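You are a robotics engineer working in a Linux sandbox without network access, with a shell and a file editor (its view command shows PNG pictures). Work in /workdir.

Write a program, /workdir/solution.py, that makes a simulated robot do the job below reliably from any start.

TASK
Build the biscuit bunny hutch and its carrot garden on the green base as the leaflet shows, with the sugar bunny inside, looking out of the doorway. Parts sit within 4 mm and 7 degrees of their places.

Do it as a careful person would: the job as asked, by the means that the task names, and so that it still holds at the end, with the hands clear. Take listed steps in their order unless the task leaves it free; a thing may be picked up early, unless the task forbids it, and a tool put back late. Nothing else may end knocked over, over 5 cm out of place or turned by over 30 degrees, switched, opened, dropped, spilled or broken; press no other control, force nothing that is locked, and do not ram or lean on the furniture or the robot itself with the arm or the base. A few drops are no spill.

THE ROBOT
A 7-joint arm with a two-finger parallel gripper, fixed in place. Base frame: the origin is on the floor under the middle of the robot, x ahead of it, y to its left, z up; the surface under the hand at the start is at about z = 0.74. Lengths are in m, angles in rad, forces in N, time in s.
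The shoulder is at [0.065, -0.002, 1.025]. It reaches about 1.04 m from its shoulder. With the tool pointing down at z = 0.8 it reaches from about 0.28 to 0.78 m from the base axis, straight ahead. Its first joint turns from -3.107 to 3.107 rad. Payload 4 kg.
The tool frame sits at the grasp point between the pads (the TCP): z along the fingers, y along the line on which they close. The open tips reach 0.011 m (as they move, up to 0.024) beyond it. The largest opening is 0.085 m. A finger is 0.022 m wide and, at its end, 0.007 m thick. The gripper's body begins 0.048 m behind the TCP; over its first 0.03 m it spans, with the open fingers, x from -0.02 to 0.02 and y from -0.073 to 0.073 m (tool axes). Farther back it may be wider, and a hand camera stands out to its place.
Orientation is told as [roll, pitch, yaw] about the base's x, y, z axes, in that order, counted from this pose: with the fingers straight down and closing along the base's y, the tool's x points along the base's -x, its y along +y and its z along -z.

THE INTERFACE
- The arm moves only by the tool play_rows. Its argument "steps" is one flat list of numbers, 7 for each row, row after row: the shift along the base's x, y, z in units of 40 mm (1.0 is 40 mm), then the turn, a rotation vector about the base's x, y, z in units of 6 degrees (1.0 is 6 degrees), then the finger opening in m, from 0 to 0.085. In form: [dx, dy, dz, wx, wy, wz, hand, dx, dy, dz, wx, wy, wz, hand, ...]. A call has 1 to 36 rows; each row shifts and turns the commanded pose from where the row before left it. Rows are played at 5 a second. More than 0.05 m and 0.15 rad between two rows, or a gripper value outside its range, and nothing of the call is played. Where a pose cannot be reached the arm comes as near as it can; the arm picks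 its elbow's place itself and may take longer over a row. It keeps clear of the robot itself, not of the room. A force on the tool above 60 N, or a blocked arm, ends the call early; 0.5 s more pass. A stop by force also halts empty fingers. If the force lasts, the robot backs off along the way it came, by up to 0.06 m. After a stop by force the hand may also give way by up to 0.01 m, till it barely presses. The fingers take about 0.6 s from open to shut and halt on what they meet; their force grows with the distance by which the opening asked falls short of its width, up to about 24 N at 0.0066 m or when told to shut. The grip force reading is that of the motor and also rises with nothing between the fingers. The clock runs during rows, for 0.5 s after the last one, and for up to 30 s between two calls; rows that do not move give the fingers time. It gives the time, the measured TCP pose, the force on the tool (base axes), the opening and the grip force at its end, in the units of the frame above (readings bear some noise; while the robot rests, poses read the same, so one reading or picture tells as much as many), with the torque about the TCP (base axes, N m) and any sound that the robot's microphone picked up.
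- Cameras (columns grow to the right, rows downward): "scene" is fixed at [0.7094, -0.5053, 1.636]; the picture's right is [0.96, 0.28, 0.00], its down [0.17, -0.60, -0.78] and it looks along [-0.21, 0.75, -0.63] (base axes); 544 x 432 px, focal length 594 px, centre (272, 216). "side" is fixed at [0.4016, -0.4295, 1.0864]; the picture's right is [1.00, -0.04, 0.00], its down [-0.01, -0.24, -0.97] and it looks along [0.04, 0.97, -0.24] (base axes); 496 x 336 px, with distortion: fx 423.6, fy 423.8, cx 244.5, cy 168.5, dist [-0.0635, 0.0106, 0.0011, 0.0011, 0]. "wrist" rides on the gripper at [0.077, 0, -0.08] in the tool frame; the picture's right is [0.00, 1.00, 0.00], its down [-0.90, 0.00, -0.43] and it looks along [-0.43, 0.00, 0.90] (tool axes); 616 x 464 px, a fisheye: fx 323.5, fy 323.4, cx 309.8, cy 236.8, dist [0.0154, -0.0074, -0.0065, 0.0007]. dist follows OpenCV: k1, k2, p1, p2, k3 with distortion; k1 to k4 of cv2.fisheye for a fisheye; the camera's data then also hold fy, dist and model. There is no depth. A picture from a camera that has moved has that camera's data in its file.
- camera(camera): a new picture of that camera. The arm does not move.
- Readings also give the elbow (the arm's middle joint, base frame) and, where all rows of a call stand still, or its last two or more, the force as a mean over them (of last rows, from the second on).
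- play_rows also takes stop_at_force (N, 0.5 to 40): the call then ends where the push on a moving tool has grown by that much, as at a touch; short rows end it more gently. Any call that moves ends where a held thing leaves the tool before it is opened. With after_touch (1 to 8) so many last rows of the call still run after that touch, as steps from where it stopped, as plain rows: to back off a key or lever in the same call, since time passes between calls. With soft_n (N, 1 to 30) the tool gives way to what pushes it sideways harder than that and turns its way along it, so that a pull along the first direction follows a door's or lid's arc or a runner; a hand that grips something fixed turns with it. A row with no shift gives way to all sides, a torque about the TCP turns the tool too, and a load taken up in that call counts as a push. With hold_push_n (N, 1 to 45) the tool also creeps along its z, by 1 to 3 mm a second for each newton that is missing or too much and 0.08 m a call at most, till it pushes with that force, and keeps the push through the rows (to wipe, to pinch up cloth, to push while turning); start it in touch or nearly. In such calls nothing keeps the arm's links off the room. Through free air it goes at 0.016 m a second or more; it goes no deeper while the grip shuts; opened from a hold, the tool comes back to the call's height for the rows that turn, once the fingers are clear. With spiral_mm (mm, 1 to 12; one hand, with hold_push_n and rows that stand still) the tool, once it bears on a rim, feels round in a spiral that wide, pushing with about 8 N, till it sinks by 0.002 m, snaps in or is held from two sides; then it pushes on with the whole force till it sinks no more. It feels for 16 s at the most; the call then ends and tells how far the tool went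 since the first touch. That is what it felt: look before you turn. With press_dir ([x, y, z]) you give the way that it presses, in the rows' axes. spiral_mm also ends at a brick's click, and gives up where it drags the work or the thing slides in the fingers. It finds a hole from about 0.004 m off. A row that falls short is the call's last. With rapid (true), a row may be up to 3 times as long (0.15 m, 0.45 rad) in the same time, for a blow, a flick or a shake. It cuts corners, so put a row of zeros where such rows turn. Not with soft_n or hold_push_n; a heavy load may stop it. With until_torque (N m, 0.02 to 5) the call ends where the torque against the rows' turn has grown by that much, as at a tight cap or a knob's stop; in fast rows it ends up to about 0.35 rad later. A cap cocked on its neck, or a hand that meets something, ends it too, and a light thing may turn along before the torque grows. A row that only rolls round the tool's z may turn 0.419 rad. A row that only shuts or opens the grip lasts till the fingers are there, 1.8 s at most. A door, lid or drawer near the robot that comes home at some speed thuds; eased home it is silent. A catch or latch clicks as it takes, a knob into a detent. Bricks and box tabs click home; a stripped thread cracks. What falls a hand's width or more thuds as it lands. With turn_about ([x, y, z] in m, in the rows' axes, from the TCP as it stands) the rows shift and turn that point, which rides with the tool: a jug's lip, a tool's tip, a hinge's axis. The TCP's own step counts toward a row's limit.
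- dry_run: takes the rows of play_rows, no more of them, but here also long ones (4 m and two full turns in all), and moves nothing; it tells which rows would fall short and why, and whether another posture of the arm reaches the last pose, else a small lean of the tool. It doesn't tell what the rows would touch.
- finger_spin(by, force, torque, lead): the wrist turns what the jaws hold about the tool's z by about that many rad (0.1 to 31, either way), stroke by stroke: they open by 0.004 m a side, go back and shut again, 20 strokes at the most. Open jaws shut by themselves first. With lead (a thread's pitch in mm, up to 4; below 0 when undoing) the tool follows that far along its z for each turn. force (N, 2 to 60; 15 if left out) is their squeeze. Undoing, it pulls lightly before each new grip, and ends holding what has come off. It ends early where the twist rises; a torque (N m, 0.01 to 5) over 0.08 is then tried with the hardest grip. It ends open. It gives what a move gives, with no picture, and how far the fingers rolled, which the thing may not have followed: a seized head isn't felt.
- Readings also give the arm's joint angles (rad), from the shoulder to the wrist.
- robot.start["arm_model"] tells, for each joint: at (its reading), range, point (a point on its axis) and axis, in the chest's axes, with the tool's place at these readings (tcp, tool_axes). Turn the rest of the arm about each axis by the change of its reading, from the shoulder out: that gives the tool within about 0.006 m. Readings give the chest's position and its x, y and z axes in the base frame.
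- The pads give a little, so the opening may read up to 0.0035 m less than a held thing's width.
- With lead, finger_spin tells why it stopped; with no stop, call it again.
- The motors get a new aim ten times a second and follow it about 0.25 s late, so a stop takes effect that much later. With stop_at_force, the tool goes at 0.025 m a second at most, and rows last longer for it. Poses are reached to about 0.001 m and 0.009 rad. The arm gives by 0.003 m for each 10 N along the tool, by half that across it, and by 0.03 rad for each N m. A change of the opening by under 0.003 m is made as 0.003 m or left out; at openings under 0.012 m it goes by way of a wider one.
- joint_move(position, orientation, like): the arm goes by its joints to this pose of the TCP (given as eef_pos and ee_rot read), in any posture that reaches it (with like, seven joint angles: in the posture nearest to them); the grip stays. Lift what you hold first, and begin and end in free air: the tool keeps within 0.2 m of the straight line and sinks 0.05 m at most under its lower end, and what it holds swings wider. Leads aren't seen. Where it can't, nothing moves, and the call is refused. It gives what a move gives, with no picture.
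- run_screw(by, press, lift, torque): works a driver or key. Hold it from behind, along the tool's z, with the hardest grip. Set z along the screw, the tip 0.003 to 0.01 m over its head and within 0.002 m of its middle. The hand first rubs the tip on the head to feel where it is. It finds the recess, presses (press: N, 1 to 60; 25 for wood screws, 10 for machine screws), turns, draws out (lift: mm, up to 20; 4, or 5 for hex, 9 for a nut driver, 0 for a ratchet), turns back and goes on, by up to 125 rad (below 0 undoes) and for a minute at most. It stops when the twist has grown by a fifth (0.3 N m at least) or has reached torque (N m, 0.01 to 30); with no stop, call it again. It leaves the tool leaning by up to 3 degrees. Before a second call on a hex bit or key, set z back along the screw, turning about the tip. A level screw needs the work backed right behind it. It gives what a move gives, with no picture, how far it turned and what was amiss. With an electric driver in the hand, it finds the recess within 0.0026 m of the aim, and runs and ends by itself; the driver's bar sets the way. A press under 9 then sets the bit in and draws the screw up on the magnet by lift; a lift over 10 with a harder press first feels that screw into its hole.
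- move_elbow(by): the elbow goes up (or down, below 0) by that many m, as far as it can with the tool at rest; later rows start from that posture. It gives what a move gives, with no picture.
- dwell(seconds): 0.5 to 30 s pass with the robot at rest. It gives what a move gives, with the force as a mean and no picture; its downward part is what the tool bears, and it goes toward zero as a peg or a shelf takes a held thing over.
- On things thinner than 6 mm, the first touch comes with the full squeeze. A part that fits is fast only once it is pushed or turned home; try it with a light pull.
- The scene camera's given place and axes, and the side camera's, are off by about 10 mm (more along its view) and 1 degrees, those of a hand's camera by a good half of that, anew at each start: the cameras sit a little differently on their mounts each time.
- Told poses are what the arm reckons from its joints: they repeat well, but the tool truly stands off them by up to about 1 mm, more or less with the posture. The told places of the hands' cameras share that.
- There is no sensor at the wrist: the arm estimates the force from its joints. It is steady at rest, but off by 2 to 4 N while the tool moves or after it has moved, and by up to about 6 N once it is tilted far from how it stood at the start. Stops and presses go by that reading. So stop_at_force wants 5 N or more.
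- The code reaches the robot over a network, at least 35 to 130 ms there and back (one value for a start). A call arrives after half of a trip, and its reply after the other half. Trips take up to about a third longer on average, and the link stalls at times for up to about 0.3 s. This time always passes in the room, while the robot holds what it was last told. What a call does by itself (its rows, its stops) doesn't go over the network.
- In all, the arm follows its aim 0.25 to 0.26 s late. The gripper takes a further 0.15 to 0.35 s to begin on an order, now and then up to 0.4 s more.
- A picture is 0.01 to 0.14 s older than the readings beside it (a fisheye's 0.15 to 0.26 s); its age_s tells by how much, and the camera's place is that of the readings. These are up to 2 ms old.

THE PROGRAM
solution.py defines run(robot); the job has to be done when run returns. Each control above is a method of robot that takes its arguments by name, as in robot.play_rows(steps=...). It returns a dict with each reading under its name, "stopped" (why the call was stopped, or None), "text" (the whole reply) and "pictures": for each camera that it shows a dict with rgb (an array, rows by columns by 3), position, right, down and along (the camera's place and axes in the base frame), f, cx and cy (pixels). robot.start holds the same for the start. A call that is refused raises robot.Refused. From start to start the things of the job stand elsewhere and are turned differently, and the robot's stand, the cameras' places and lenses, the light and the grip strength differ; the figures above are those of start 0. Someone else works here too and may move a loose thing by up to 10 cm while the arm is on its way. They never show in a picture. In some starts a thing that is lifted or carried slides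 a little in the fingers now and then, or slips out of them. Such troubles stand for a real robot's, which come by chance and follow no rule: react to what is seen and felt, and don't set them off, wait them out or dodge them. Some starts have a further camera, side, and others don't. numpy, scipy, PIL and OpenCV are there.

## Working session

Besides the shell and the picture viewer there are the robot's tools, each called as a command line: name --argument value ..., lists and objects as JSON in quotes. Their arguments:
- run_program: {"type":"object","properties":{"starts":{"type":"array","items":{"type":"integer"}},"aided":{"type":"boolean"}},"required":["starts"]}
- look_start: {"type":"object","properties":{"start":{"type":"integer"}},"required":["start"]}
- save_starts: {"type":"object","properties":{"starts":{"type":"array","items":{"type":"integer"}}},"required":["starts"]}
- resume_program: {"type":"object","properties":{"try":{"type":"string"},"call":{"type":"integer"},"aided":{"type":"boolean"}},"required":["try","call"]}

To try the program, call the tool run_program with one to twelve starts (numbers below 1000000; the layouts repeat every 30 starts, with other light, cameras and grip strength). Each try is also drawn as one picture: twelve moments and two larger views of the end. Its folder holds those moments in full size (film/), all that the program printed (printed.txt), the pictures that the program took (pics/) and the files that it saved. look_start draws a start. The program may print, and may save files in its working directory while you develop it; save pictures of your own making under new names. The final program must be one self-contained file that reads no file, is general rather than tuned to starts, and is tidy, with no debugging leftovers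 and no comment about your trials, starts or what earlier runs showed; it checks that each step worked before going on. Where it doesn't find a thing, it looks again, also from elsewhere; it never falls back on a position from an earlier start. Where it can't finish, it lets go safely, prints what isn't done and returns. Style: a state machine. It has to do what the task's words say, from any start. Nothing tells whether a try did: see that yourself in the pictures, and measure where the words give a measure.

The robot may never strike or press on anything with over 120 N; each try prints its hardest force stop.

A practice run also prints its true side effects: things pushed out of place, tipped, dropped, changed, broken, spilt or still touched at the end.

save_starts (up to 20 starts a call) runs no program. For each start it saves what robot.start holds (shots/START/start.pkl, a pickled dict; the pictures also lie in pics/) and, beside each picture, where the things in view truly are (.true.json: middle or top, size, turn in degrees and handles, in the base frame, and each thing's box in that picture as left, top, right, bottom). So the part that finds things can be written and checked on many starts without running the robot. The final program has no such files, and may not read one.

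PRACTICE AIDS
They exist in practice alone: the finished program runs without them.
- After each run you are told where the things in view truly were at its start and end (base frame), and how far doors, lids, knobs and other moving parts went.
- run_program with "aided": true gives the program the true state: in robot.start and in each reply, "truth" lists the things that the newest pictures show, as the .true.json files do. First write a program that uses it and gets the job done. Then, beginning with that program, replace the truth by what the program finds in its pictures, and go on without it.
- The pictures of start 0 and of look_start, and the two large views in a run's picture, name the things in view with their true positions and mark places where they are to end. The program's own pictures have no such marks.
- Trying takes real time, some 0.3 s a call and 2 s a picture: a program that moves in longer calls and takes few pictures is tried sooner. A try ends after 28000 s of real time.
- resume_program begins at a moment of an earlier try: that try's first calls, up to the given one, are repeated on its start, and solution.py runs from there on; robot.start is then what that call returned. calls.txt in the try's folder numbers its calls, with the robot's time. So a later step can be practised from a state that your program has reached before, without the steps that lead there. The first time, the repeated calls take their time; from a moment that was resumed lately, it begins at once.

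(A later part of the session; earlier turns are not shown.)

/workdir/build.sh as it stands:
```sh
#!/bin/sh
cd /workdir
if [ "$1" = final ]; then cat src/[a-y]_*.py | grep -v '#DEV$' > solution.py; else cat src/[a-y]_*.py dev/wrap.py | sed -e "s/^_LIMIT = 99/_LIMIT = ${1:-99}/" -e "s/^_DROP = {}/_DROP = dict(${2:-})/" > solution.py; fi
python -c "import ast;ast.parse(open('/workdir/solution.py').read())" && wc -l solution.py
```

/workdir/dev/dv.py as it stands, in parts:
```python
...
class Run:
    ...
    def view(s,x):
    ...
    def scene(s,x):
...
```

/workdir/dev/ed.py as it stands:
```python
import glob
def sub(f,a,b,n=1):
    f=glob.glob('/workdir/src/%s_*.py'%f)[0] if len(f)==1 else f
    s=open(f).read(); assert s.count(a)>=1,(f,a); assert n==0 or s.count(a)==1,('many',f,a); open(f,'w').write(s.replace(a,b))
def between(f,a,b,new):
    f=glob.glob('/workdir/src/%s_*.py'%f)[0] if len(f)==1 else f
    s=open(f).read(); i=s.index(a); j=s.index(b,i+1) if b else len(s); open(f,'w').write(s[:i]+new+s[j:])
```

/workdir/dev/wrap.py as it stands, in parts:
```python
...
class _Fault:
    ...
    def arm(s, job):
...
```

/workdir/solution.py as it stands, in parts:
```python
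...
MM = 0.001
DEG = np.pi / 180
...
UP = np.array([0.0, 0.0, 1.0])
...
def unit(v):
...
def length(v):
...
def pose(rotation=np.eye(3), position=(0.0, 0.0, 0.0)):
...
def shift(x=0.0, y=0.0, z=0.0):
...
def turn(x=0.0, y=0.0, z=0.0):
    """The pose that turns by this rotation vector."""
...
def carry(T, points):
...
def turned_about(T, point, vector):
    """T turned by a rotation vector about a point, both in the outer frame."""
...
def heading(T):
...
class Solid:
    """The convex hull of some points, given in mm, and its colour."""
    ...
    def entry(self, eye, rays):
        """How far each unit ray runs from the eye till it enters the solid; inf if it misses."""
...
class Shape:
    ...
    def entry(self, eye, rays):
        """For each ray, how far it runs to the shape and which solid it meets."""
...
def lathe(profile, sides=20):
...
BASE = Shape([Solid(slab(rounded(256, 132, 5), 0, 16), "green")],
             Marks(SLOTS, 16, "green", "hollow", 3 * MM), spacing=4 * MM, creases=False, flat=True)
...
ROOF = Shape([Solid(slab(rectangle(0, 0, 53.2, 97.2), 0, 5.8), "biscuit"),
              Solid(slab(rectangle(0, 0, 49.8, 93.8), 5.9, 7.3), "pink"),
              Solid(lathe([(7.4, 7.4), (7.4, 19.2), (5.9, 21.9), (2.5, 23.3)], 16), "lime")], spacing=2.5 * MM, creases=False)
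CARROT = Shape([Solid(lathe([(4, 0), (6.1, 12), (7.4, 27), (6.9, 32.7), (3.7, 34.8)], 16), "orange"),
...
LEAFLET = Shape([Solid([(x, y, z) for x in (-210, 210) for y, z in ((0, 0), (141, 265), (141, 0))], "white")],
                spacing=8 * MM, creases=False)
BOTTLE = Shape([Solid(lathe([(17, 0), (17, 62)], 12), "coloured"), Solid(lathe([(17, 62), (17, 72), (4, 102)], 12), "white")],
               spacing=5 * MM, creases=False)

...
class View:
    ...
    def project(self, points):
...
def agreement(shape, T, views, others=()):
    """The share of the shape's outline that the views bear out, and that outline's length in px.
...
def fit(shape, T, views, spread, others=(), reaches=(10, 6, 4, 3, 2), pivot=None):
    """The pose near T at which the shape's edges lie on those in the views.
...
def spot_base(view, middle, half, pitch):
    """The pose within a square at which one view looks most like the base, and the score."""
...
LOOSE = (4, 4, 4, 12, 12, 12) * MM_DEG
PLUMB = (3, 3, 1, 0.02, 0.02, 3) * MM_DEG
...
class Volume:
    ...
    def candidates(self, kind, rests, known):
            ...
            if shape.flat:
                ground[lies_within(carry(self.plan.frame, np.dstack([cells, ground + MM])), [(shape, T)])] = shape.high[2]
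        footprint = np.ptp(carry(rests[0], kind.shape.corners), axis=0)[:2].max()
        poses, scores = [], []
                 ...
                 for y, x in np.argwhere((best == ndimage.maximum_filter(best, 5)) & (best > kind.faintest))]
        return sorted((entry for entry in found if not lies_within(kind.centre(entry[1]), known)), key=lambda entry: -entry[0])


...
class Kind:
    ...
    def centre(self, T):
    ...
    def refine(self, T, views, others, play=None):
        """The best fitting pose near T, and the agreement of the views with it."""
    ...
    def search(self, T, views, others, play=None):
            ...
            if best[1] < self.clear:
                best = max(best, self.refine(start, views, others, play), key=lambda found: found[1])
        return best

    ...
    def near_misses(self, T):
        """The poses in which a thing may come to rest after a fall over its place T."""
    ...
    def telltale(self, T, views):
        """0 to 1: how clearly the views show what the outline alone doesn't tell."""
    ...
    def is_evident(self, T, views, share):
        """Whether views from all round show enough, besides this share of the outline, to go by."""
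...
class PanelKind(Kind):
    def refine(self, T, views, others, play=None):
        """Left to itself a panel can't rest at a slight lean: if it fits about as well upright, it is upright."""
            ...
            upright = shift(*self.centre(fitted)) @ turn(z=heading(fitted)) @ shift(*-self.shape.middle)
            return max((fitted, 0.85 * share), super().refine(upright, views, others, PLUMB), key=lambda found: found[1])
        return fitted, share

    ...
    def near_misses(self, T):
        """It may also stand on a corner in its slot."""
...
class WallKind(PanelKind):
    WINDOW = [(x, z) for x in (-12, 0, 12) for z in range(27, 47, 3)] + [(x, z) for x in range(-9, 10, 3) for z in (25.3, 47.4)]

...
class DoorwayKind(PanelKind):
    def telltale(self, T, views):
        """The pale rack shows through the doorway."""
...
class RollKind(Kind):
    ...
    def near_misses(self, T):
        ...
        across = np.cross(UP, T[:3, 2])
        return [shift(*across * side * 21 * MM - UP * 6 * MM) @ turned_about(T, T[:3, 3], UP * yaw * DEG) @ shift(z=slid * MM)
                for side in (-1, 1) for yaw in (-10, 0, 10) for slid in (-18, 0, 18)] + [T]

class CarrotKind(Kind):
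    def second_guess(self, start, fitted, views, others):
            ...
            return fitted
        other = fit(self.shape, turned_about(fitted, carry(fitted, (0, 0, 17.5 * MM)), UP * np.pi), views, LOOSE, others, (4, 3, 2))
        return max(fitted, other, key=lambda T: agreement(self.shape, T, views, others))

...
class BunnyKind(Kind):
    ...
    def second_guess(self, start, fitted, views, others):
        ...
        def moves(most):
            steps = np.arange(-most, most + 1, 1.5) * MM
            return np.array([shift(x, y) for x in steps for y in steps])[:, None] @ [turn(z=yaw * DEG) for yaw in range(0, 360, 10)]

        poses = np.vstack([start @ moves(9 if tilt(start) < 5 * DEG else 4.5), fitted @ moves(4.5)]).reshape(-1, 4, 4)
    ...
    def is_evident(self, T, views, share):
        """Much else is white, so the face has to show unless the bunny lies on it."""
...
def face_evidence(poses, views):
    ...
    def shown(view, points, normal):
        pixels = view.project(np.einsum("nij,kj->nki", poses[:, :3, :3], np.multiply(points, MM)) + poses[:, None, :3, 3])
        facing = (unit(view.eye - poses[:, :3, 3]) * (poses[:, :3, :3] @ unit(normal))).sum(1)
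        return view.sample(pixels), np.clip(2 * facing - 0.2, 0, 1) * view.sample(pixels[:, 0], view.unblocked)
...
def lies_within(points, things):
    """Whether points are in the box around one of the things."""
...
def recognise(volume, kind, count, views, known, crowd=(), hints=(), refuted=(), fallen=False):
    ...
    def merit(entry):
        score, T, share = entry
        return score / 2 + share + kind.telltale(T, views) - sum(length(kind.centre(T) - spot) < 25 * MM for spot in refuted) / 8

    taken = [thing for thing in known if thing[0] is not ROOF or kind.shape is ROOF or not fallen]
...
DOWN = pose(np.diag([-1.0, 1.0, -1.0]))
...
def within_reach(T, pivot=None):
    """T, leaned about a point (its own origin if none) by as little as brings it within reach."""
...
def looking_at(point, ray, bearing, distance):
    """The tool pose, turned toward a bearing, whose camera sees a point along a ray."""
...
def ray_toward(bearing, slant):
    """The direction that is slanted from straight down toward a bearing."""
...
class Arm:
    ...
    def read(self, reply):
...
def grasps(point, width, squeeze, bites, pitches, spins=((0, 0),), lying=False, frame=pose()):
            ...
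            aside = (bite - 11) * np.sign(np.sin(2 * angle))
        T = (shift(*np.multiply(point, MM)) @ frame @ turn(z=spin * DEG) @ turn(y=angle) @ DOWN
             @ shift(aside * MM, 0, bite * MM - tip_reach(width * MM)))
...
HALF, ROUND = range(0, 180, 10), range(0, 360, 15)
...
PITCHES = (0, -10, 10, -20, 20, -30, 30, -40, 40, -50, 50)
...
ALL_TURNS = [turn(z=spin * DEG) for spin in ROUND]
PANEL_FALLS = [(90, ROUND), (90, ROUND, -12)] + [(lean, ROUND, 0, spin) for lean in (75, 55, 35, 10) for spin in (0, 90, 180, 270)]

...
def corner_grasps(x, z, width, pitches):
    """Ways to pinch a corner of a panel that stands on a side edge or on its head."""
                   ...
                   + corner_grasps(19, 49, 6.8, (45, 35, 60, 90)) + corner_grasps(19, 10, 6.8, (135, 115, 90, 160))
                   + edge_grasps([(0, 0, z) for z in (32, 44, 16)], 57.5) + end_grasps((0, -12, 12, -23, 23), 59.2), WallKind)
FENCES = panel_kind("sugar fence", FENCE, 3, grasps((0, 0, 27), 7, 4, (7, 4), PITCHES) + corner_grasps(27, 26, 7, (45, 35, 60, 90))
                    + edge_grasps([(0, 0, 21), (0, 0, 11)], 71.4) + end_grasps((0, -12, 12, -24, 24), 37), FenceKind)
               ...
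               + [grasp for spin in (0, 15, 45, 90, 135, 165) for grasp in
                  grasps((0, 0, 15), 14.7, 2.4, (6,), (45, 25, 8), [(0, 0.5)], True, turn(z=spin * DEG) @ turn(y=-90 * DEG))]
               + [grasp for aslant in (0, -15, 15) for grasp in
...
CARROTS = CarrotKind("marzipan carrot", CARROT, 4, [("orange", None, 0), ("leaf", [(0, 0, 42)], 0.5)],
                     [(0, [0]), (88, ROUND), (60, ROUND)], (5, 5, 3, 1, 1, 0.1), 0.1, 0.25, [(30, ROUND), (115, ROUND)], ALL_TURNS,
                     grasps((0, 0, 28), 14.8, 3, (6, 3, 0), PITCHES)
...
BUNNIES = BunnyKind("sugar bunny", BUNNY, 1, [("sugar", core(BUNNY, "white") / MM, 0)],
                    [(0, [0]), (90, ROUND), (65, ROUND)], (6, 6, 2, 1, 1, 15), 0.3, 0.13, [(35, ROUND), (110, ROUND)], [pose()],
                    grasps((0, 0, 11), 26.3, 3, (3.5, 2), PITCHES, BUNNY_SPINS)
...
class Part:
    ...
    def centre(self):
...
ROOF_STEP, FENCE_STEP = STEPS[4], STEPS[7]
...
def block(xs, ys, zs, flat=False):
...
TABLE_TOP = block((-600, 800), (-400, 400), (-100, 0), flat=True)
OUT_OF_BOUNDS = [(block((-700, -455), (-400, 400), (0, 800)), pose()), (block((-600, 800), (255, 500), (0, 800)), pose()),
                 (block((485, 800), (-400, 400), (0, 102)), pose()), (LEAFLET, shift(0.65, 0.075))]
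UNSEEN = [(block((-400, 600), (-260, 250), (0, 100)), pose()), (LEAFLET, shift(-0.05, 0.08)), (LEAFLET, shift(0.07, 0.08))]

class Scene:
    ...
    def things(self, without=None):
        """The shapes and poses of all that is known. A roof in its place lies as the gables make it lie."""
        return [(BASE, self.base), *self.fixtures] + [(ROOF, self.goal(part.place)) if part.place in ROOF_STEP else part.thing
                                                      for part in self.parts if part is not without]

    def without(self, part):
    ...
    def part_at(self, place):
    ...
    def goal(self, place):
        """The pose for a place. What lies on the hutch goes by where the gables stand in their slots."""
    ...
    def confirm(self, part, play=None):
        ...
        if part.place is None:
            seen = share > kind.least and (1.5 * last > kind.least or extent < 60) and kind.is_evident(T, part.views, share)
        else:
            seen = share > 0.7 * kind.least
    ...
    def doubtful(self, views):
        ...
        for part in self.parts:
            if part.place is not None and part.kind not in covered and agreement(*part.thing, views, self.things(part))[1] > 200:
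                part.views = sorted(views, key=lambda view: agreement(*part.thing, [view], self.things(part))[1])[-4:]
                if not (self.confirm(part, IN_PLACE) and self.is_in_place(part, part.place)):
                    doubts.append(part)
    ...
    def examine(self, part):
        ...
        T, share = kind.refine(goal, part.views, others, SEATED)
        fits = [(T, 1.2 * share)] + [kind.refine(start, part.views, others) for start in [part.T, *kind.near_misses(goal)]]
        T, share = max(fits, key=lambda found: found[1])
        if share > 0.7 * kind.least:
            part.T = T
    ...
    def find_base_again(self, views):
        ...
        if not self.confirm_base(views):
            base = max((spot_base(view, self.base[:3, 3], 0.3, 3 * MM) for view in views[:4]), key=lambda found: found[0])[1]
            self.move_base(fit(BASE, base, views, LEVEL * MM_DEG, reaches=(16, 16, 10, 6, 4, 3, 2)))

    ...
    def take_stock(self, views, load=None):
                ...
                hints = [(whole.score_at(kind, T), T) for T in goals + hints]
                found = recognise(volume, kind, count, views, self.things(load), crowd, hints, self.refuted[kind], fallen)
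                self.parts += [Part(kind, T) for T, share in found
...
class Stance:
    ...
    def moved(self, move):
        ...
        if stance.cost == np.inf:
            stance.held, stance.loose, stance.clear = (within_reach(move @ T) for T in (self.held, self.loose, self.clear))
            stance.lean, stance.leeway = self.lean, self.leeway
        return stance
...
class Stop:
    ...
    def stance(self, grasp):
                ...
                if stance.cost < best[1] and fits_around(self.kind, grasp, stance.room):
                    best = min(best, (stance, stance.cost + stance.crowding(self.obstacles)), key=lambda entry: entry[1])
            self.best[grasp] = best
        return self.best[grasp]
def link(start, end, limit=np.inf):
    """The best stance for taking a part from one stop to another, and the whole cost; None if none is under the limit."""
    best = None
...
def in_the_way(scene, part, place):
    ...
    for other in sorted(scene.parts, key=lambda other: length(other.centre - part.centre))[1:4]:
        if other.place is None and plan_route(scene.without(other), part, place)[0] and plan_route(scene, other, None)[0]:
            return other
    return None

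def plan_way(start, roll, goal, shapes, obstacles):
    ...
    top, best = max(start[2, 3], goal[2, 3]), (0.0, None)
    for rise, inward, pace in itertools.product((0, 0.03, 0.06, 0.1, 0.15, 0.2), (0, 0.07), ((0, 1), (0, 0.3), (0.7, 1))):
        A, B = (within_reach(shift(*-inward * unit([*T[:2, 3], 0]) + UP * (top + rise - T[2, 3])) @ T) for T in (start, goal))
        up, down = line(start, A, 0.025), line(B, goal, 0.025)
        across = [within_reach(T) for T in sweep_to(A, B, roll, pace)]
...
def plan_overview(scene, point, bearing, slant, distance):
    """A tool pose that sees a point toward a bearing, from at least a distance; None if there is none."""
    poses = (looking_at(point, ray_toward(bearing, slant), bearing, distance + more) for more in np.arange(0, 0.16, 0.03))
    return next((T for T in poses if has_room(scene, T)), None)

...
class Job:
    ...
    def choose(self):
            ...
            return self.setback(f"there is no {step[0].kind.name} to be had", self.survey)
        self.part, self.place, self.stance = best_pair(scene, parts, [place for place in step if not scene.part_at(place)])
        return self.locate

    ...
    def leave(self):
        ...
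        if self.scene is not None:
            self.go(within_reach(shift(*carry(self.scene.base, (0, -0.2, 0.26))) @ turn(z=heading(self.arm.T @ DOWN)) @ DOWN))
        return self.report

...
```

```bash
cd /workdir && export OMP_NUM_THREADS=1 && cp solution.py /tmp/before.py && cat > /tmp/e.py <<'E'
exec(open('/workdir/dev/ed.py').read())
def brk(f,a,b,ind): sub(f,a+' '+b,a+'\n'+' '*ind+b)
brk('b','(2.5, 23.3)], 16), "lime")],','spacing=2.5',13)
sub('b','''"coloured"), Solid(lathe([(17, 62), (17, 72), (4, 102)], 12), "white")],
               spacing''','''"coloured"),
                Solid(lathe([(17, 62), (17, 72), (4, 102)], 12), "white")], spacing''')
sub('e','''                ground[lies_within(carry(self.plan.frame, np.dstack([cells, ground + MM])), [(shape, T)])] = shape.high[2]
''','''                points = carry(self.plan.frame, np.dstack([cells, ground + MM]))
                ground[lies_within(points, [(shape, T)])] = shape.high[2]
''')
brk('e','kind.centre(entry[1]), known)),','key=lambda entry: -entry[0])',22)
brk('e','super().refine(upright, views, others, PLUMB),','key=lambda found',23)
sub('e','''    WINDOW = [(x, z) for x in (-12, 0, 12) for z in range(27, 47, 3)] + [(x, z) for x in range(-9, 10, 3) for z in (25.3, 47.4)]''',
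'''    WINDOW = ([(x, z) for x in (-12, 0, 12) for z in range(27, 47, 3)]
              + [(x, z) for x in range(-9, 10, 3) for z in (25.3, 47.4)])''')
sub('e','''UP * yaw * DEG) @ shift(z=slid * MM)
                for side''','''UP * yaw * DEG)
                @ shift(z=slid * MM) for side''')
sub('e','''        other = fit(self.shape, turned_about(fitted, carry(fitted, (0, 0, 17.5 * MM)), UP * np.pi), views, LOOSE, others, (4, 3, 2))
''','''        swapped = turned_about(fitted, carry(fitted, (0, 0, 17.5 * MM)), UP * np.pi)
        other = fit(self.shape, swapped, views, LOOSE, others, (4, 3, 2))
''')
sub('e','''            return np.array([shift(x, y) for x in steps for y in steps])[:, None] @ [turn(z=yaw * DEG) for yaw in range(0, 360, 10)]
''','''            shifts = np.array([shift(x, y) for x in steps for y in steps])
            return shifts[:, None] @ [turn(z=yaw * DEG) for yaw in range(0, 360, 10)]
''')
sub('e','''        pixels = view.project(np.einsum("nij,kj->nki", poses[:, :3, :3], np.multiply(points, MM)) + poses[:, None, :3, 3])
''','''        turned = np.einsum("nij,kj->nki", poses[:, :3, :3], np.multiply(points, MM))
        pixels = view.project(turned + poses[:, None, :3, 3])
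''')
sub('e','''        return score / 2 + share + kind.telltale(T, views) - sum(length(kind.centre(T) - spot) < 25 * MM for spot in refuted) / 8
''','''        against = sum(length(kind.centre(T) - spot) < 25 * MM for spot in refuted)
        return score / 2 + share + kind.telltale(T, views) - against / 8
''')
sub('g','''PANEL_FALLS = [(90, ROUND), (90, ROUND, -12)] + [(lean, ROUND, 0, spin) for lean in (75, 55, 35, 10) for spin in (0, 90, 180, 270)]''',
'''PANEL_FALLS = ([(90, ROUND), (90, ROUND, -12)]
               + [(lean, ROUND, 0, spin) for lean in (75, 55, 35, 10) for spin in (0, 90, 180, 270)])''')
brk('g','for z in (32, 44, 16)], 57.5)','+ end_grasps',19)
brk('g','(7, 4), PITCHES)','+ corner_grasps(27',20)
brk('g','(45, 25, 8), [(0, 0.5)], True,','turn(z=spin',25)
brk('g','(5, 5, 3, 1, 1, 0.1), 0.1, 0.25,','[(30, ROUND)',21)
brk('g','(6, 6, 2, 1, 1, 15), 0.3, 0.13,','[(35, ROUND)',20)
brk('g','(-400, 400), (0, 800)), pose()),','(block((-600, 800), (255',17)
brk('g','(0, 100)), pose()),','(LEAFLET, shift(-0.05',10)
sub('g','''        return [(BASE, self.base), *self.fixtures] + [(ROOF, self.goal(part.place)) if part.place in ROOF_STEP else part.thing
                                                      for part in self.parts if part is not without]
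''','''        parts = [(ROOF, self.goal(part.place)) if part.place in ROOF_STEP else part.thing
                 for part in self.parts if part is not without]
        return [(BASE, self.base), *self.fixtures, *parts]
''')
sub('g','''            seen = share > kind.least and (1.5 * last > kind.least or extent < 60) and kind.is_evident(T, part.views, share)
''','''            in_last = 1.5 * last > kind.least or extent < 60
            seen = share > kind.least and in_last and kind.is_evident(T, part.views, share)
''')
sub('g','''            if part.place is not None and part.kind not in covered and agreement(*part.thing, views, self.things(part))[1] > 200:
                part.views = sorted(views, key=lambda view: agreement(*part.thing, [view], self.things(part))[1])[-4:]
''','''            others = self.things(part)
            if part.place is not None and part.kind not in covered and agreement(*part.thing, views, others)[1] > 200:
                part.views = sorted(views, key=lambda view: agreement(*part.thing, [view], others)[1])[-4:]
''')
sub('g','''        fits = [(T, 1.2 * share)] + [kind.refine(start, part.views, others) for start in [part.T, *kind.near_misses(goal)]]
''','''        fits = [(T, 1.2 * share)]
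        fits += [kind.refine(start, part.views, others) for start in [part.T, *kind.near_misses(goal)]]
''')
sub('g','''            base = max((spot_base(view, self.base[:3, 3], 0.3, 3 * MM) for view in views[:4]), key=lambda found: found[0])[1]
''','''            sightings = [spot_base(view, self.base[:3, 3], 0.3, 3 * MM) for view in views[:4]]
            base = max(sightings, key=lambda found: found[0])[1]
''')
brk('g','self.things(load), crowd, hints,','self.refuted[kind]',34)
sub('h','''            stance.held, stance.loose, stance.clear = (within_reach(move @ T) for T in (self.held, self.loose, self.clear))
''','''            tools = self.held, self.loose, self.clear
            stance.held, stance.loose, stance.clear = (within_reach(move @ T) for T in tools)
''')
sub('h','''                    best = min(best, (stance, stance.cost + stance.crowding(self.obstacles)), key=lambda entry: entry[1])
''','''                    cost = stance.cost + stance.crowding(self.obstacles)
                    best = min(best, (stance, cost), key=lambda entry: entry[1])
''')
sub('h','and the whole cost; None if none is under the limit."""','and the whole cost, if that is under the limit."""')
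sub('h','''        if other.place is None and plan_route(scene.without(other), part, place)[0] and plan_route(scene, other, None)[0]:
            return other
''','''        if other.place is None and plan_route(scene.without(other), part, place)[0]:
            if plan_route(scene, other, None)[0]:
                return other
''')
sub('h','''    for rise, inward, pace in itertools.product((0, 0.03, 0.06, 0.1, 0.15, 0.2), (0, 0.07), ((0, 1), (0, 0.3), (0.7, 1))):
        A, B = (within_reach(shift(*-inward * unit([*T[:2, 3], 0]) + UP * (top + rise - T[2, 3])) @ T) for T in (start, goal))
''','''    rises, paces = (0, 0.03, 0.06, 0.1, 0.15, 0.2), ((0, 1), (0, 0.3), (0.7, 1))
    for rise, inward, pace in itertools.product(rises, (0, 0.07), paces):
        A, B = (within_reach(shift(*-inward * unit([*T[:2, 3], 0]) + UP * (top + rise - T[2, 3])) @ T)
                for T in (start, goal))
''')
sub('h','''    poses = (looking_at(point, ray_toward(bearing, slant), bearing, distance + more) for more in np.arange(0, 0.16, 0.03))
''','''    ray = ray_toward(bearing, slant)
    poses = (looking_at(point, ray, bearing, distance + more) for more in np.arange(0, 0.16, 0.03))
''')
sub('i','''        self.part, self.place, self.stance = best_pair(scene, parts, [place for place in step if not scene.part_at(place)])
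''','''        places = [place for place in step if not scene.part_at(place)]
        self.part, self.place, self.stance = best_pair(scene, parts, places)
''')
sub('i','''            self.go(within_reach(shift(*carry(self.scene.base, (0, -0.2, 0.26))) @ turn(z=heading(self.arm.T @ DOWN)) @ DOWN))
''','''            away = shift(*carry(self.scene.base, (0, -0.2, 0.26)))
            self.go(within_reach(away @ turn(z=heading(self.arm.T @ DOWN)) @ DOWN))
''')
E
python /tmp/e.py; ./build.sh final; awk 'length>120' solution.py | cut -c1-140; python dev/t30.py 0 2 9 19 & python dev/t58.py 022_start249:4 023_start261:0 023_start256:1; wait
```

```text
2396 solution.py
 0 unny>ot33/30>0/0  6s
 2 rrot>ot8/0l8>50/40  9s
 9 rrot>40/40l2  4s
19 wall>22/20l9  2s
249 4 346  t wall e1 t90/90 carrot e2 t57/58 (17s)
261 0 30  carrot e1 t58/60 (26s)
256 1 115   gable e1 t12/12 (16s)
```

run_program --starts '[300,301,302,303,304,305,306,307,308,309]'

```text
start 300: the program ran to its end; ended at 786 s after 428 calls; force stops 0; side effects: none; picture: runs/025_start300/film.png
truly, at the start (base frame, m): garden base middle [0.47, 0.513, 0.748], turned -45.0 degrees; window gable middle [0.318, 0.679, 0.792], turned -41.0 degrees; doorway gable middle [0.285, 0.641, 0.792], turned -41.0 degrees; biscuit wall middle [0.252, 0.603, 0.774], turned -41.0 degrees; biscuit wall middle [0.219, 0.566, 0.774], turned -41.0 degrees; sugar fence middle [0.661, 0.378, 0.763], turned -45.0 degrees; sugar fence middle [0.634, 0.351, 0.763], turned -45.0 degrees; sugar fence middle [0.607, 0.325, 0.763], turned -45.0 degrees; marzipan carrot middle [0.563, 0.385, 0.763], turned -120.0 degrees; marzipan carrot middle [0.768, 0.367, 0.763], turned -140.0 degrees; marzipan carrot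 middle [0.426, 0.372, 0.768], turned 110.0 degrees; marzipan carrot middle [0.607, 0.193, 0.763], turned -137.0 degrees; biscuit roof middle [0.31, 0.483, 0.757], turned 139.0 degrees; biscuit roof middle [0.361, 0.416, 0.757], turned -43.0 degrees; wafer roll middle [0.519, 0.197, 0.746], turned -123.0 degrees; sugar bunny middle [0.507, 0.313, 0.761], turned 49.0 degrees
truly, at the end (base frame, m): garden base middle [0.47, 0.513, 0.748], turned -45.0 degrees; window gable middle [0.453, 0.581, 0.792], turned -45.0 degrees; doorway gable middle [0.402, 0.529, 0.792], turned -45.0 degrees; biscuit wall middle [0.456, 0.526, 0.774], turned 45.0 degrees; biscuit wall middle [0.401, 0.582, 0.774], turned -135.0 degrees; sugar fence middle [0.479, 0.432, 0.763], turned 135.0 degrees; sugar fence middle [0.549, 0.433, 0.763], turned -135.0 degrees; sugar fence middle [0.55, 0.504, 0.763], turned 135.0 degrees; marzipan carrot middle [0.512, 0.497, 0.767], turned 45.0 degrees; marzipan carrot middle [0.513, 0.441, 0.767], turned -95.0 degrees; marzipan carrot middle [0.485, 0.47, 0.767], turned -70.0 degrees; marzipan carrot middle [0.54, 0.47, 0.767], turned -137.0 degrees; biscuit roof middle [0.449, 0.533, 0.835], turned 135.0 degrees; biscuit roof middle [0.406, 0.576, 0.835], turned 135.0 degrees; wafer roll middle [0.427, 0.554, 0.849], turned -45.0 degrees; sugar bunny middle [0.425, 0.551, 0.775], turned -44.0 degrees
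The hutch and its garden are built.

start 301: the program ran to its end; ended at 870 s after 486 calls; force stops 0; side effects: none; picture: runs/025_start301/film.png
truly, at the start (base frame, m): garden base middle [0.4, 0.583, 0.748], turned -45.0 degrees; window gable middle [0.227, 0.79, 0.792], turned -38.0 degrees; doorway gable middle [0.196, 0.751, 0.792], turned -38.0 degrees; biscuit wall middle [0.165, 0.712, 0.774], turned -38.0 degrees; biscuit wall middle [0.133, 0.672, 0.774], turned -38.0 degrees; sugar fence middle [0.603, 0.452, 0.763], turned -50.0 degrees; sugar fence middle [0.574, 0.427, 0.763], turned -50.0 degrees; sugar fence middle [0.545, 0.403, 0.763], turned -50.0 degrees; marzipan carrot middle [0.422, 0.269, 0.763], turned 128.0 degrees; marzipan carrot middle [0.384, 0.442, 0.768], turned 1.0 degrees; marzipan carrot middle [0.664, 0.353, 0.763], turned 166.0 degrees; marzipan carrot middle [0.611, 0.298, 0.763], turned 29.0 degrees; biscuit roof middle [0.188, 0.523, 0.757], turned -127.0 degrees; biscuit roof middle [0.283, 0.488, 0.757], turned -45.0 degrees; wafer roll middle [0.292, 0.369, 0.746], turned 59.0 degrees; sugar bunny middle [0.091, 0.625, 0.765], turned 118.0 degrees
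truly, at the end (base frame, m): garden base middle [0.399, 0.583, 0.748], turned -45.0 degrees; window gable middle [0.382, 0.652, 0.792], turned -45.0 degrees; doorway gable middle [0.331, 0.6, 0.792], turned 135.0 degrees; biscuit wall middle [0.385, 0.598, 0.774], turned 45.0 degrees; biscuit wall middle [0.329, 0.653, 0.774], turned -135.0 degrees; sugar fence middle [0.478, 0.503, 0.763], turned -135.0 degrees; sugar fence middle [0.408, 0.504, 0.763], turned -45.0 degrees; sugar fence middle [0.478, 0.574, 0.763], turned 135.0 degrees; marzipan carrot middle [0.442, 0.512, 0.767], turned 172.0 degrees; marzipan carrot middle [0.441, 0.568, 0.767], turned 165.0 degrees; marzipan carrot middle [0.469, 0.539, 0.767], turned 166.0 degrees; marzipan carrot middle [0.413, 0.541, 0.767], turned -151.0 degrees; biscuit roof middle [0.335, 0.648, 0.835], turned -45.0 degrees; biscuit roof middle [0.378, 0.605, 0.835], turned 135.0 degrees; wafer roll middle [0.355, 0.625, 0.849], turned 135.0 degrees; sugar bunny middle [0.353, 0.622, 0.775], turned -44.0 degrees
The hutch and its garden are built.

start 302: the program ran to its end; ended at 912 s after 481 calls; force stops 0; side effects: none; picture: runs/025_start302/film.png
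truly, at the start (base frame, m): garden base middle [0.47, 0.513, 0.748], turned -45.0 degrees; window gable middle [0.328, 0.689, 0.792], turned -53.0 degrees; doorway gable middle [0.288, 0.659, 0.792], turned -53.0 degrees; biscuit wall middle [0.248, 0.628, 0.774], turned -53.0 degrees; biscuit wall middle [0.209, 0.598, 0.774], turned -53.0 degrees; sugar fence middle [0.684, 0.375, 0.763], turned -48.0 degrees; sugar fence middle [0.655, 0.349, 0.763], turned -48.0 degrees; sugar fence middle [0.627, 0.324, 0.763], turned -48.0 degrees; marzipan carrot middle [0.474, 0.354, 0.768], turned 148.0 degrees; marzipan carrot middle [0.622, 0.237, 0.763], turned 48.0 degrees; marzipan carrot middle [0.479, 0.294, 0.763], turned 150.0 degrees; marzipan carrot middle [0.756, 0.34, 0.747], turned -150.0 degrees; biscuit roof middle [0.293, 0.477, 0.757], turned -45.0 degrees; biscuit roof middle [0.354, 0.417, 0.757], turned -45.0 degrees; wafer roll middle [0.502, 0.201, 0.746], turned 93.0 degrees; sugar bunny middle [0.407, 0.296, 0.77], turned -33.0 degrees
truly, at the end (base frame, m): garden base middle [0.47, 0.512, 0.748], turned -45.0 degrees; window gable middle [0.454, 0.58, 0.792], turned -46.0 degrees; doorway gable middle [0.402, 0.528, 0.792], turned 135.0 degrees; biscuit wall middle [0.455, 0.526, 0.774], turned -135.0 degrees; biscuit wall middle [0.4, 0.583, 0.774], turned -135.0 degrees; sugar fence middle [0.478, 0.432, 0.763], turned 135.0 degrees; sugar fence middle [0.549, 0.432, 0.763], turned -135.0 degrees; sugar fence middle [0.549, 0.503, 0.763], turned 135.0 degrees; marzipan carrot middle [0.512, 0.442, 0.767], turned -167.0 degrees; marzipan carrot middle [0.54, 0.469, 0.767], turned 49.0 degrees; marzipan carrot middle [0.485, 0.469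, 0.767], turned -30.0 degrees; marzipan carrot middle [0.511, 0.497, 0.767], turned -156.0 degrees; biscuit roof middle [0.406, 0.575, 0.835], turned 134.0 degrees; biscuit roof middle [0.449, 0.532, 0.835], turned 134.0 degrees; wafer roll middle [0.428, 0.554, 0.849], turned 134.0 degrees; sugar bunny middle [0.425, 0.551, 0.775], turned -45.0 degrees
The hutch and its garden are built.

start 303: the program ran to its end; ended at 1066 s after 557 calls; force stops 0; side effects: none; picture: runs/025_start303/film.png
truly, at the start (base frame, m): garden base middle [0.4, 0.513, 0.748], turned -45.0 degrees; window gable middle [0.241, 0.659, 0.792], turned -49.0 degrees; doorway gable middle [0.204, 0.626, 0.792], turned -49.0 degrees; biscuit wall middle [0.166, 0.593, 0.774], turned -49.0 degrees; biscuit wall middle [0.128, 0.56, 0.774], turned -49.0 degrees; sugar fence middle [0.59, 0.378, 0.763], turned -45.0 degrees; sugar fence middle [0.564, 0.351, 0.763], turned -45.0 degrees; sugar fence middle [0.537, 0.325, 0.763], turned -45.0 degrees; marzipan carrot middle [0.662, 0.251, 0.763], turned -100.0 degrees; marzipan carrot middle [0.678, 0.34, 0.763], turned 159.0 degrees; marzipan carrot middle [0.302, 0.286, 0.763], turned -171.0 degrees; marzipan carrot middle [0.521, 0.42, 0.763], turned 129.0 degrees; biscuit roof middle [0.227, 0.473, 0.757], turned -45.0 degrees; biscuit roof middle [0.324, 0.401, 0.757], turned 76.0 degrees; wafer roll middle [0.381, 0.257, 0.749], turned 32.0 degrees; sugar bunny middle [0.451, 0.175, 0.765], turned -24.0 degrees
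truly, at the end (base frame, m): garden base middle [0.4, 0.512, 0.748], turned -45.0 degrees; window gable middle [0.384, 0.58, 0.792], turned -46.0 degrees; doorway gable middle [0.331, 0.529, 0.792], turned -45.0 degrees; biscuit wall middle [0.385, 0.526, 0.774], turned -135.0 degrees; biscuit wall middle [0.329, 0.582, 0.774], turned -134.0 degrees; sugar fence middle [0.479, 0.433, 0.763], turned -135.0 degrees; sugar fence middle [0.48, 0.504, 0.763], turned 135.0 degrees; sugar fence middle [0.409, 0.433, 0.763], turned 135.0 degrees; marzipan carrot middle [0.443, 0.442, 0.767], turned -45.0 degrees; marzipan carrot middle [0.47, 0.469, 0.767], turned 158.0 degrees; marzipan carrot middle [0.415, 0.471, 0.767], turned 9.0 degrees; marzipan carrot middle [0.441, 0.497, 0.767], turned -66.0 degrees; biscuit roof middle [0.337, 0.577, 0.835], turned 134.0 degrees; biscuit roof middle [0.378, 0.532, 0.835], turned 134.0 degrees; wafer roll middle [0.357, 0.554, 0.849], turned 134.0 degrees; sugar bunny middle [0.354, 0.551, 0.775], turned -49.0 degrees
The hutch and its garden are built.

start 304: the program ran to its end; ended at 1027 s after 571 calls; force stops 0; side effects: none; picture: runs/025_start304/film.png
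truly, at the start (base frame, m): garden base middle [0.506, 0.477, 0.748], turned -45.0 degrees; window gable middle [0.346, 0.654, 0.792], turned -54.0 degrees; doorway gable middle [0.306, 0.624, 0.792], turned -54.0 degrees; biscuit wall middle [0.266, 0.595, 0.774], turned -54.0 degrees; biscuit wall middle [0.226, 0.565, 0.774], turned -54.0 degrees; sugar fence middle [0.697, 0.343, 0.763], turned -45.0 degrees; sugar fence middle [0.67, 0.316, 0.763], turned -45.0 degrees; sugar fence middle [0.643, 0.289, 0.763], turned -45.0 degrees; marzipan carrot middle [0.799, 0.345, 0.763], turned -36.0 degrees; marzipan carrot middle [0.569, 0.314, 0.763], turned -5.0 degrees; marzipan carrot middle [0.42, 0.344, 0.768], turned -49.0 degrees; marzipan carrot middle [0.804, 0.243, 0.763], turned -87.0 degrees; biscuit roof middle [0.336, 0.455, 0.757], turned -47.0 degrees; biscuit roof middle [0.394, 0.393, 0.757], turned -47.0 degrees; wafer roll middle [0.36, 0.302, 0.746], turned -144.0 degrees; sugar bunny middle [0.482, 0.214, 0.765], turned 71.0 degrees
truly, at the end (base frame, m): garden base middle [0.505, 0.477, 0.748], turned -45.0 degrees; window gable middle [0.489, 0.545, 0.792], turned 135.0 degrees; doorway gable middle [0.436, 0.494, 0.792], turned 135.0 degrees; biscuit wall middle [0.491, 0.492, 0.774], turned -135.0 degrees; biscuit wall middle [0.436, 0.548, 0.774], turned 45.0 degrees; sugar fence middle [0.513, 0.398, 0.763], turned 135.0 degrees; sugar fence middle [0.584, 0.397, 0.763], turned -135.0 degrees; sugar fence middle [0.585, 0.468, 0.763], turned 135.0 degrees; marzipan carrot middle [0.548, 0.407, 0.767], turned -36.0 degrees; marzipan carrot middle [0.52, 0.436, 0.767], turned 176.0 degrees; marzipan carrot middle [0.546, 0.462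, 0.767], turned 115.0 degrees; marzipan carrot middle [0.575, 0.433, 0.767], turned -161.0 degrees; biscuit roof middle [0.441, 0.541, 0.835], turned 134.0 degrees; biscuit roof middle [0.483, 0.497, 0.835], turned 134.0 degrees; wafer roll middle [0.463, 0.519, 0.849], turned -46.0 degrees; sugar bunny middle [0.458, 0.516, 0.775], turned -44.0 degrees
The hutch and its garden are built.

start 305: the program ran to its end; ended at 764 s after 432 calls; force stops 0; side effects: none; picture: runs/025_start305/film.png
truly, at the start (base frame, m): garden base middle [0.377, 0.517, 0.748], turned -45.0 degrees; window gable middle [0.201, 0.696, 0.792], turned -47.0 degrees; doorway gable middle [0.165, 0.662, 0.792], turned -47.0 degrees; biscuit wall middle [0.128, 0.628, 0.774], turned -47.0 degrees; biscuit wall middle [0.091, 0.594, 0.774], turned -47.0 degrees; sugar fence middle [0.566, 0.378, 0.763], turned -40.0 degrees; sugar fence middle [0.542, 0.349, 0.763], turned -40.0 degrees; sugar fence middle [0.518, 0.319, 0.763], turned -40.0 degrees; marzipan carrot middle [0.533, 0.178, 0.763], turned 58.0 degrees; marzipan carrot middle [0.661, 0.326, 0.763], turned -60.0 degrees; marzipan carrot middle [0.7, 0.434, 0.763], turned 84.0 degrees; marzipan carrot middle [0.328, 0.257, 0.763], turned -7.0 degrees; biscuit roof middle [0.223, 0.477, 0.757], turned -45.0 degrees; biscuit roof middle [0.283, 0.417, 0.757], turned -45.0 degrees; wafer roll middle [0.33, 0.37, 0.751], turned -45.0 degrees; sugar bunny middle [0.395, 0.223, 0.765], turned 161.0 degrees
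truly, at the end (base frame, m): garden base middle [0.377, 0.517, 0.748], turned -46.0 degrees; window gable middle [0.361, 0.585, 0.792], turned -46.0 degrees; doorway gable middle [0.308, 0.533, 0.792], turned -45.0 degrees; biscuit wall middle [0.363, 0.531, 0.774], turned -136.0 degrees; biscuit wall middle [0.307, 0.587, 0.774], turned -136.0 degrees; sugar fence middle [0.455, 0.436, 0.763], turned -136.0 degrees; sugar fence middle [0.456, 0.507, 0.763], turned 135.0 degrees; sugar fence middle [0.385, 0.437, 0.763], turned 135.0 degrees; marzipan carrot middle [0.39, 0.475, 0.767], turned -122.0 degrees; marzipan carrot middle [0.447, 0.472, 0.767], turned -60.0 degrees; marzipan carrot middle [0.419, 0.447, 0.767], turned -141.0 degrees; marzipan carrot middle [0.418, 0.501, 0.767], turned 160.0 degrees; biscuit roof middle [0.313, 0.581, 0.835], turned 134.0 degrees; biscuit roof middle [0.356, 0.538, 0.835], turned 134.0 degrees; wafer roll middle [0.335, 0.559, 0.849], turned -46.0 degrees; sugar bunny middle [0.33, 0.556, 0.775], turned -45.0 degrees
The hutch and its garden are built.

start 306: the program ran to its end; ended at 812 s after 452 calls; force stops 0; side effects: none; picture: runs/025_start306/film.png
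truly, at the start (base frame, m): garden base middle [0.475, 0.499, 0.748], turned -40.0 degrees; window gable middle [0.33, 0.696, 0.792], turned -52.0 degrees; doorway gable middle [0.291, 0.665, 0.792], turned -52.0 degrees; biscuit wall middle [0.251, 0.635, 0.774], turned -52.0 degrees; biscuit wall middle [0.211, 0.604, 0.774], turned -52.0 degrees; sugar fence middle [0.661, 0.378, 0.763], turned -45.0 degrees; sugar fence middle [0.634, 0.351, 0.763], turned -45.0 degrees; sugar fence middle [0.607, 0.325, 0.763], turned -45.0 degrees; marzipan carrot middle [0.472, 0.226, 0.763], turned -180.0 degrees; marzipan carrot middle [0.674, 0.303, 0.763], turned -90.0 degrees; marzipan carrot middle [0.436, 0.354, 0.768], turned -118.0 degrees; marzipan carrot middle [0.635, 0.223, 0.763], turned -153.0 degrees; biscuit roof middle [0.293, 0.477, 0.757], turned -45.0 degrees; biscuit roof middle [0.331, 0.39, 0.757], turned -68.0 degrees; wafer roll middle [0.383, 0.289, 0.749], turned 18.0 degrees; sugar bunny middle [0.183, 0.512, 0.765], turned 28.0 degrees
truly, at the end (base frame, m): garden base middle [0.475, 0.499, 0.748], turned -40.0 degrees; window gable middle [0.454, 0.566, 0.792], turned 139.0 degrees; doorway gable middle [0.405, 0.511, 0.792], turned 139.0 degrees; biscuit wall middle [0.46, 0.513, 0.774], turned 49.0 degrees; biscuit wall middle [0.4, 0.563, 0.774], turned 50.0 degrees; sugar fence middle [0.49, 0.421, 0.763], turned 139.0 degrees; sugar fence middle [0.554, 0.497, 0.763], turned 140.0 degrees; sugar fence middle [0.561, 0.427, 0.763], turned -130.0 degrees; marzipan carrot middle [0.493, 0.46, 0.767], turned 2.0 degrees; marzipan carrot middle [0.524, 0.433, 0.767], turned 46.0 degrees; marzipan carrot middle [0.518, 0.488, 0.767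], turned 48.0 degrees; marzipan carrot middle [0.549, 0.462, 0.767], turned -152.0 degrees; biscuit roof middle [0.406, 0.558, 0.835], turned 138.0 degrees; biscuit roof middle [0.452, 0.518, 0.835], turned 138.0 degrees; wafer roll middle [0.43, 0.539, 0.849], turned 138.0 degrees; sugar bunny middle [0.427, 0.534, 0.775], turned -40.0 degrees
The hutch and its garden are built.

start 307: the program ran to its end; ended at 1163 s after 623 calls; force stops 0; side effects: none; picture: runs/025_start307/film.png
truly, at the start (base frame, m): garden base middle [0.416, 0.494, 0.748], turned -46.0 degrees; window gable middle [0.251, 0.668, 0.792], turned -52.0 degrees; doorway gable middle [0.212, 0.637, 0.792], turned -52.0 degrees; biscuit wall middle [0.172, 0.606, 0.774], turned -52.0 degrees; biscuit wall middle [0.133, 0.575, 0.774], turned -52.0 degrees; sugar fence middle [0.623, 0.316, 0.763], turned -46.0 degrees; sugar fence middle [0.595, 0.29, 0.763], turned -46.0 degrees; sugar fence middle [0.568, 0.264, 0.763], turned -46.0 degrees; marzipan carrot middle [0.648, 0.197, 0.763], turned 17.0 degrees; marzipan carrot middle [0.692, 0.202, 0.763], turned -115.0 degrees; marzipan carrot middle [0.619, 0.164, 0.763], turned 73.0 degrees; marzipan carrot middle [0.512, 0.297, 0.763], turned 176.0 degrees; biscuit roof middle [0.249, 0.433, 0.757], turned -44.0 degrees; biscuit roof middle [0.31, 0.374, 0.757], turned -44.0 degrees; wafer roll middle [0.355, 0.311, 0.751], turned -43.0 degrees; sugar bunny middle [0.472, 0.266, 0.758], turned -107.0 degrees
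truly, at the end (base frame, m): garden base middle [0.416, 0.493, 0.748], turned -46.0 degrees; window gable middle [0.402, 0.563, 0.792], turned 134.0 degrees; doorway gable middle [0.349, 0.511, 0.792], turned 134.0 degrees; biscuit wall middle [0.402, 0.508, 0.774], turned -136.0 degrees; biscuit wall middle [0.347, 0.564, 0.774], turned 44.0 degrees; sugar fence middle [0.494, 0.413, 0.763], turned -137.0 degrees; sugar fence middle [0.495, 0.483, 0.763], turned 134.0 degrees; sugar fence middle [0.424, 0.413, 0.763], turned 133.0 degrees; marzipan carrot middle [0.485, 0.448, 0.767], turned 28.0 degrees; marzipan carrot middle [0.458, 0.422, 0.767], turned -72.0 degrees; marzipan carrot middle [0.43, 0.451, 0.767], turned 134.0 degrees; marzipan carrot middle [0.458, 0.477, 0.767], turned -18.0 degrees; biscuit roof middle [0.396, 0.515, 0.835], turned -46.0 degrees; biscuit roof middle [0.353, 0.558, 0.835], turned -46.0 degrees; wafer roll middle [0.374, 0.536, 0.849], turned -46.0 degrees; sugar bunny middle [0.37, 0.532, 0.775], turned -45.0 degrees
The hutch and its garden are built.

start 308: the program ran to its end; ended at 1123 s after 602 calls; force stops 0; side effects: none; picture: runs/025_start308/film.png
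truly, at the start (base frame, m): garden base middle [0.545, 0.23, 0.748], turned -90.0 degrees; window gable middle [0.569, 0.474, 0.792], turned -86.0 degrees; doorway gable middle [0.519, 0.471, 0.792], turned -86.0 degrees; biscuit wall middle [0.469, 0.468, 0.774], turned -86.0 degrees; biscuit wall middle [0.419, 0.465, 0.774], turned -86.0 degrees; sugar fence middle [0.585, 0.0, 0.763], turned -90.0 degrees; sugar fence middle [0.547, 0.0, 0.763], turned -90.0 degrees; sugar fence middle [0.509, 0.0, 0.763], turned -90.0 degrees; marzipan carrot middle [0.388, 0.16, 0.768], turned -117.0 degrees; marzipan carrot middle [0.499, -0.107, 0.763], turned 164.0 degrees; marzipan carrot middle [0.484, 0.081, 0.763], turned 171.0 degrees; marzipan carrot middle [0.355, 0.005, 0.763], turned -16.0 degrees; biscuit roof middle [0.395, 0.337, 0.757], turned -62.0 degrees; biscuit roof middle [0.382, 0.243, 0.757], turned -89.0 degrees; wafer roll middle [0.363, 0.461, 0.746], turned -177.0 degrees; sugar bunny middle [0.699, -0.072, 0.765], turned -76.0 degrees
truly, at the end (base frame, m): garden base middle [0.544, 0.23, 0.748], turned -90.0 degrees; window gable middle [0.581, 0.289, 0.792], turned -90.0 degrees; doorway gable middle [0.508, 0.29, 0.792], turned -90.0 degrees; biscuit wall middle [0.545, 0.251, 0.774], turned -180.0 degrees; biscuit wall middle [0.544, 0.329, 0.774], turned -180.0 degrees; sugar fence middle [0.544, 0.117, 0.763], turned 180.0 degrees; sugar fence middle [0.594, 0.167, 0.763], turned 90.0 degrees; sugar fence middle [0.494, 0.168, 0.763], turned 90.0 degrees; marzipan carrot middle [0.563, 0.19, 0.767], turned 53.0 degrees; marzipan carrot middle [0.526, 0.19, 0.767], turned -15.0 degrees; marzipan carrot middle [0.564, 0.149, 0.767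], turned 170.0 degrees; marzipan carrot middle [0.526, 0.15, 0.767], turned -46.0 degrees; biscuit roof middle [0.544, 0.259, 0.835], turned -90.0 degrees; biscuit roof middle [0.546, 0.32, 0.835], turned -90.0 degrees; wafer roll middle [0.544, 0.29, 0.849], turned 90.0 degrees; sugar bunny middle [0.54, 0.29, 0.775], turned -89.0 degrees
The hutch and its garden are built.

start 309: the program ran to its end; ended at 891 s after 489 calls; force stops 0; side effects: none; picture: runs/025_start309/film.png
truly, at the start (base frame, m): garden base middle [0.434, 0.554, 0.748], turned -45.0 degrees; window gable middle [0.278, 0.728, 0.792], turned -55.0 degrees; doorway gable middle [0.238, 0.699, 0.792], turned -55.0 degrees; biscuit wall middle [0.197, 0.67, 0.774], turned -55.0 degrees; biscuit wall middle [0.156, 0.641, 0.774], turned -55.0 degrees; sugar fence middle [0.615, 0.406, 0.763], turned -50.0 degrees; sugar fence middle [0.586, 0.381, 0.763], turned -50.0 degrees; sugar fence middle [0.557, 0.357, 0.763], turned -50.0 degrees; marzipan carrot middle [0.432, 0.443, 0.755], turned -46.0 degrees; marzipan carrot middle [0.46, 0.231, 0.763], turned 9.0 degrees; marzipan carrot middle [0.606, 0.266, 0.763], turned 123.0 degrees; marzipan carrot middle [0.734, 0.493, 0.763], turned 122.0 degrees; biscuit roof middle [0.257, 0.54, 0.757], turned -54.0 degrees; biscuit roof middle [0.297, 0.424, 0.757], turned 102.0 degrees; wafer roll middle [0.395, 0.285, 0.746], turned 77.0 degrees; sugar bunny middle [0.436, 0.383, 0.77], turned -24.0 degrees
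truly, at the end (base frame, m): garden base middle [0.434, 0.554, 0.748], turned -45.0 degrees; window gable middle [0.419, 0.623, 0.792], turned -45.0 degrees; doorway gable middle [0.366, 0.57, 0.792], turned -45.0 degrees; biscuit wall middle [0.42, 0.569, 0.774], turned -135.0 degrees; biscuit wall middle [0.365, 0.624, 0.774], turned 45.0 degrees; sugar fence middle [0.444, 0.475, 0.763], turned -45.0 degrees; sugar fence middle [0.513, 0.474, 0.763], turned 45.0 degrees; sugar fence middle [0.514, 0.546, 0.763], turned -45.0 degrees; marzipan carrot middle [0.477, 0.539, 0.767], turned 29.0 degrees; marzipan carrot middle [0.449, 0.511, 0.767], turned -171.0 degrees; marzipan carrot middle [0.504, 0.511, 0.767], turned 122.0 degrees; marzipan carrot middle [0.477, 0.485, 0.767], turned 122.0 degrees; biscuit roof middle [0.414, 0.575, 0.835], turned 135.0 degrees; biscuit roof middle [0.372, 0.619, 0.835], turned 135.0 degrees; wafer roll middle [0.392, 0.596, 0.849], turned 135.0 degrees; sugar bunny middle [0.388, 0.592, 0.775], turned -43.0 degrees
The hutch and its garden are built.
```

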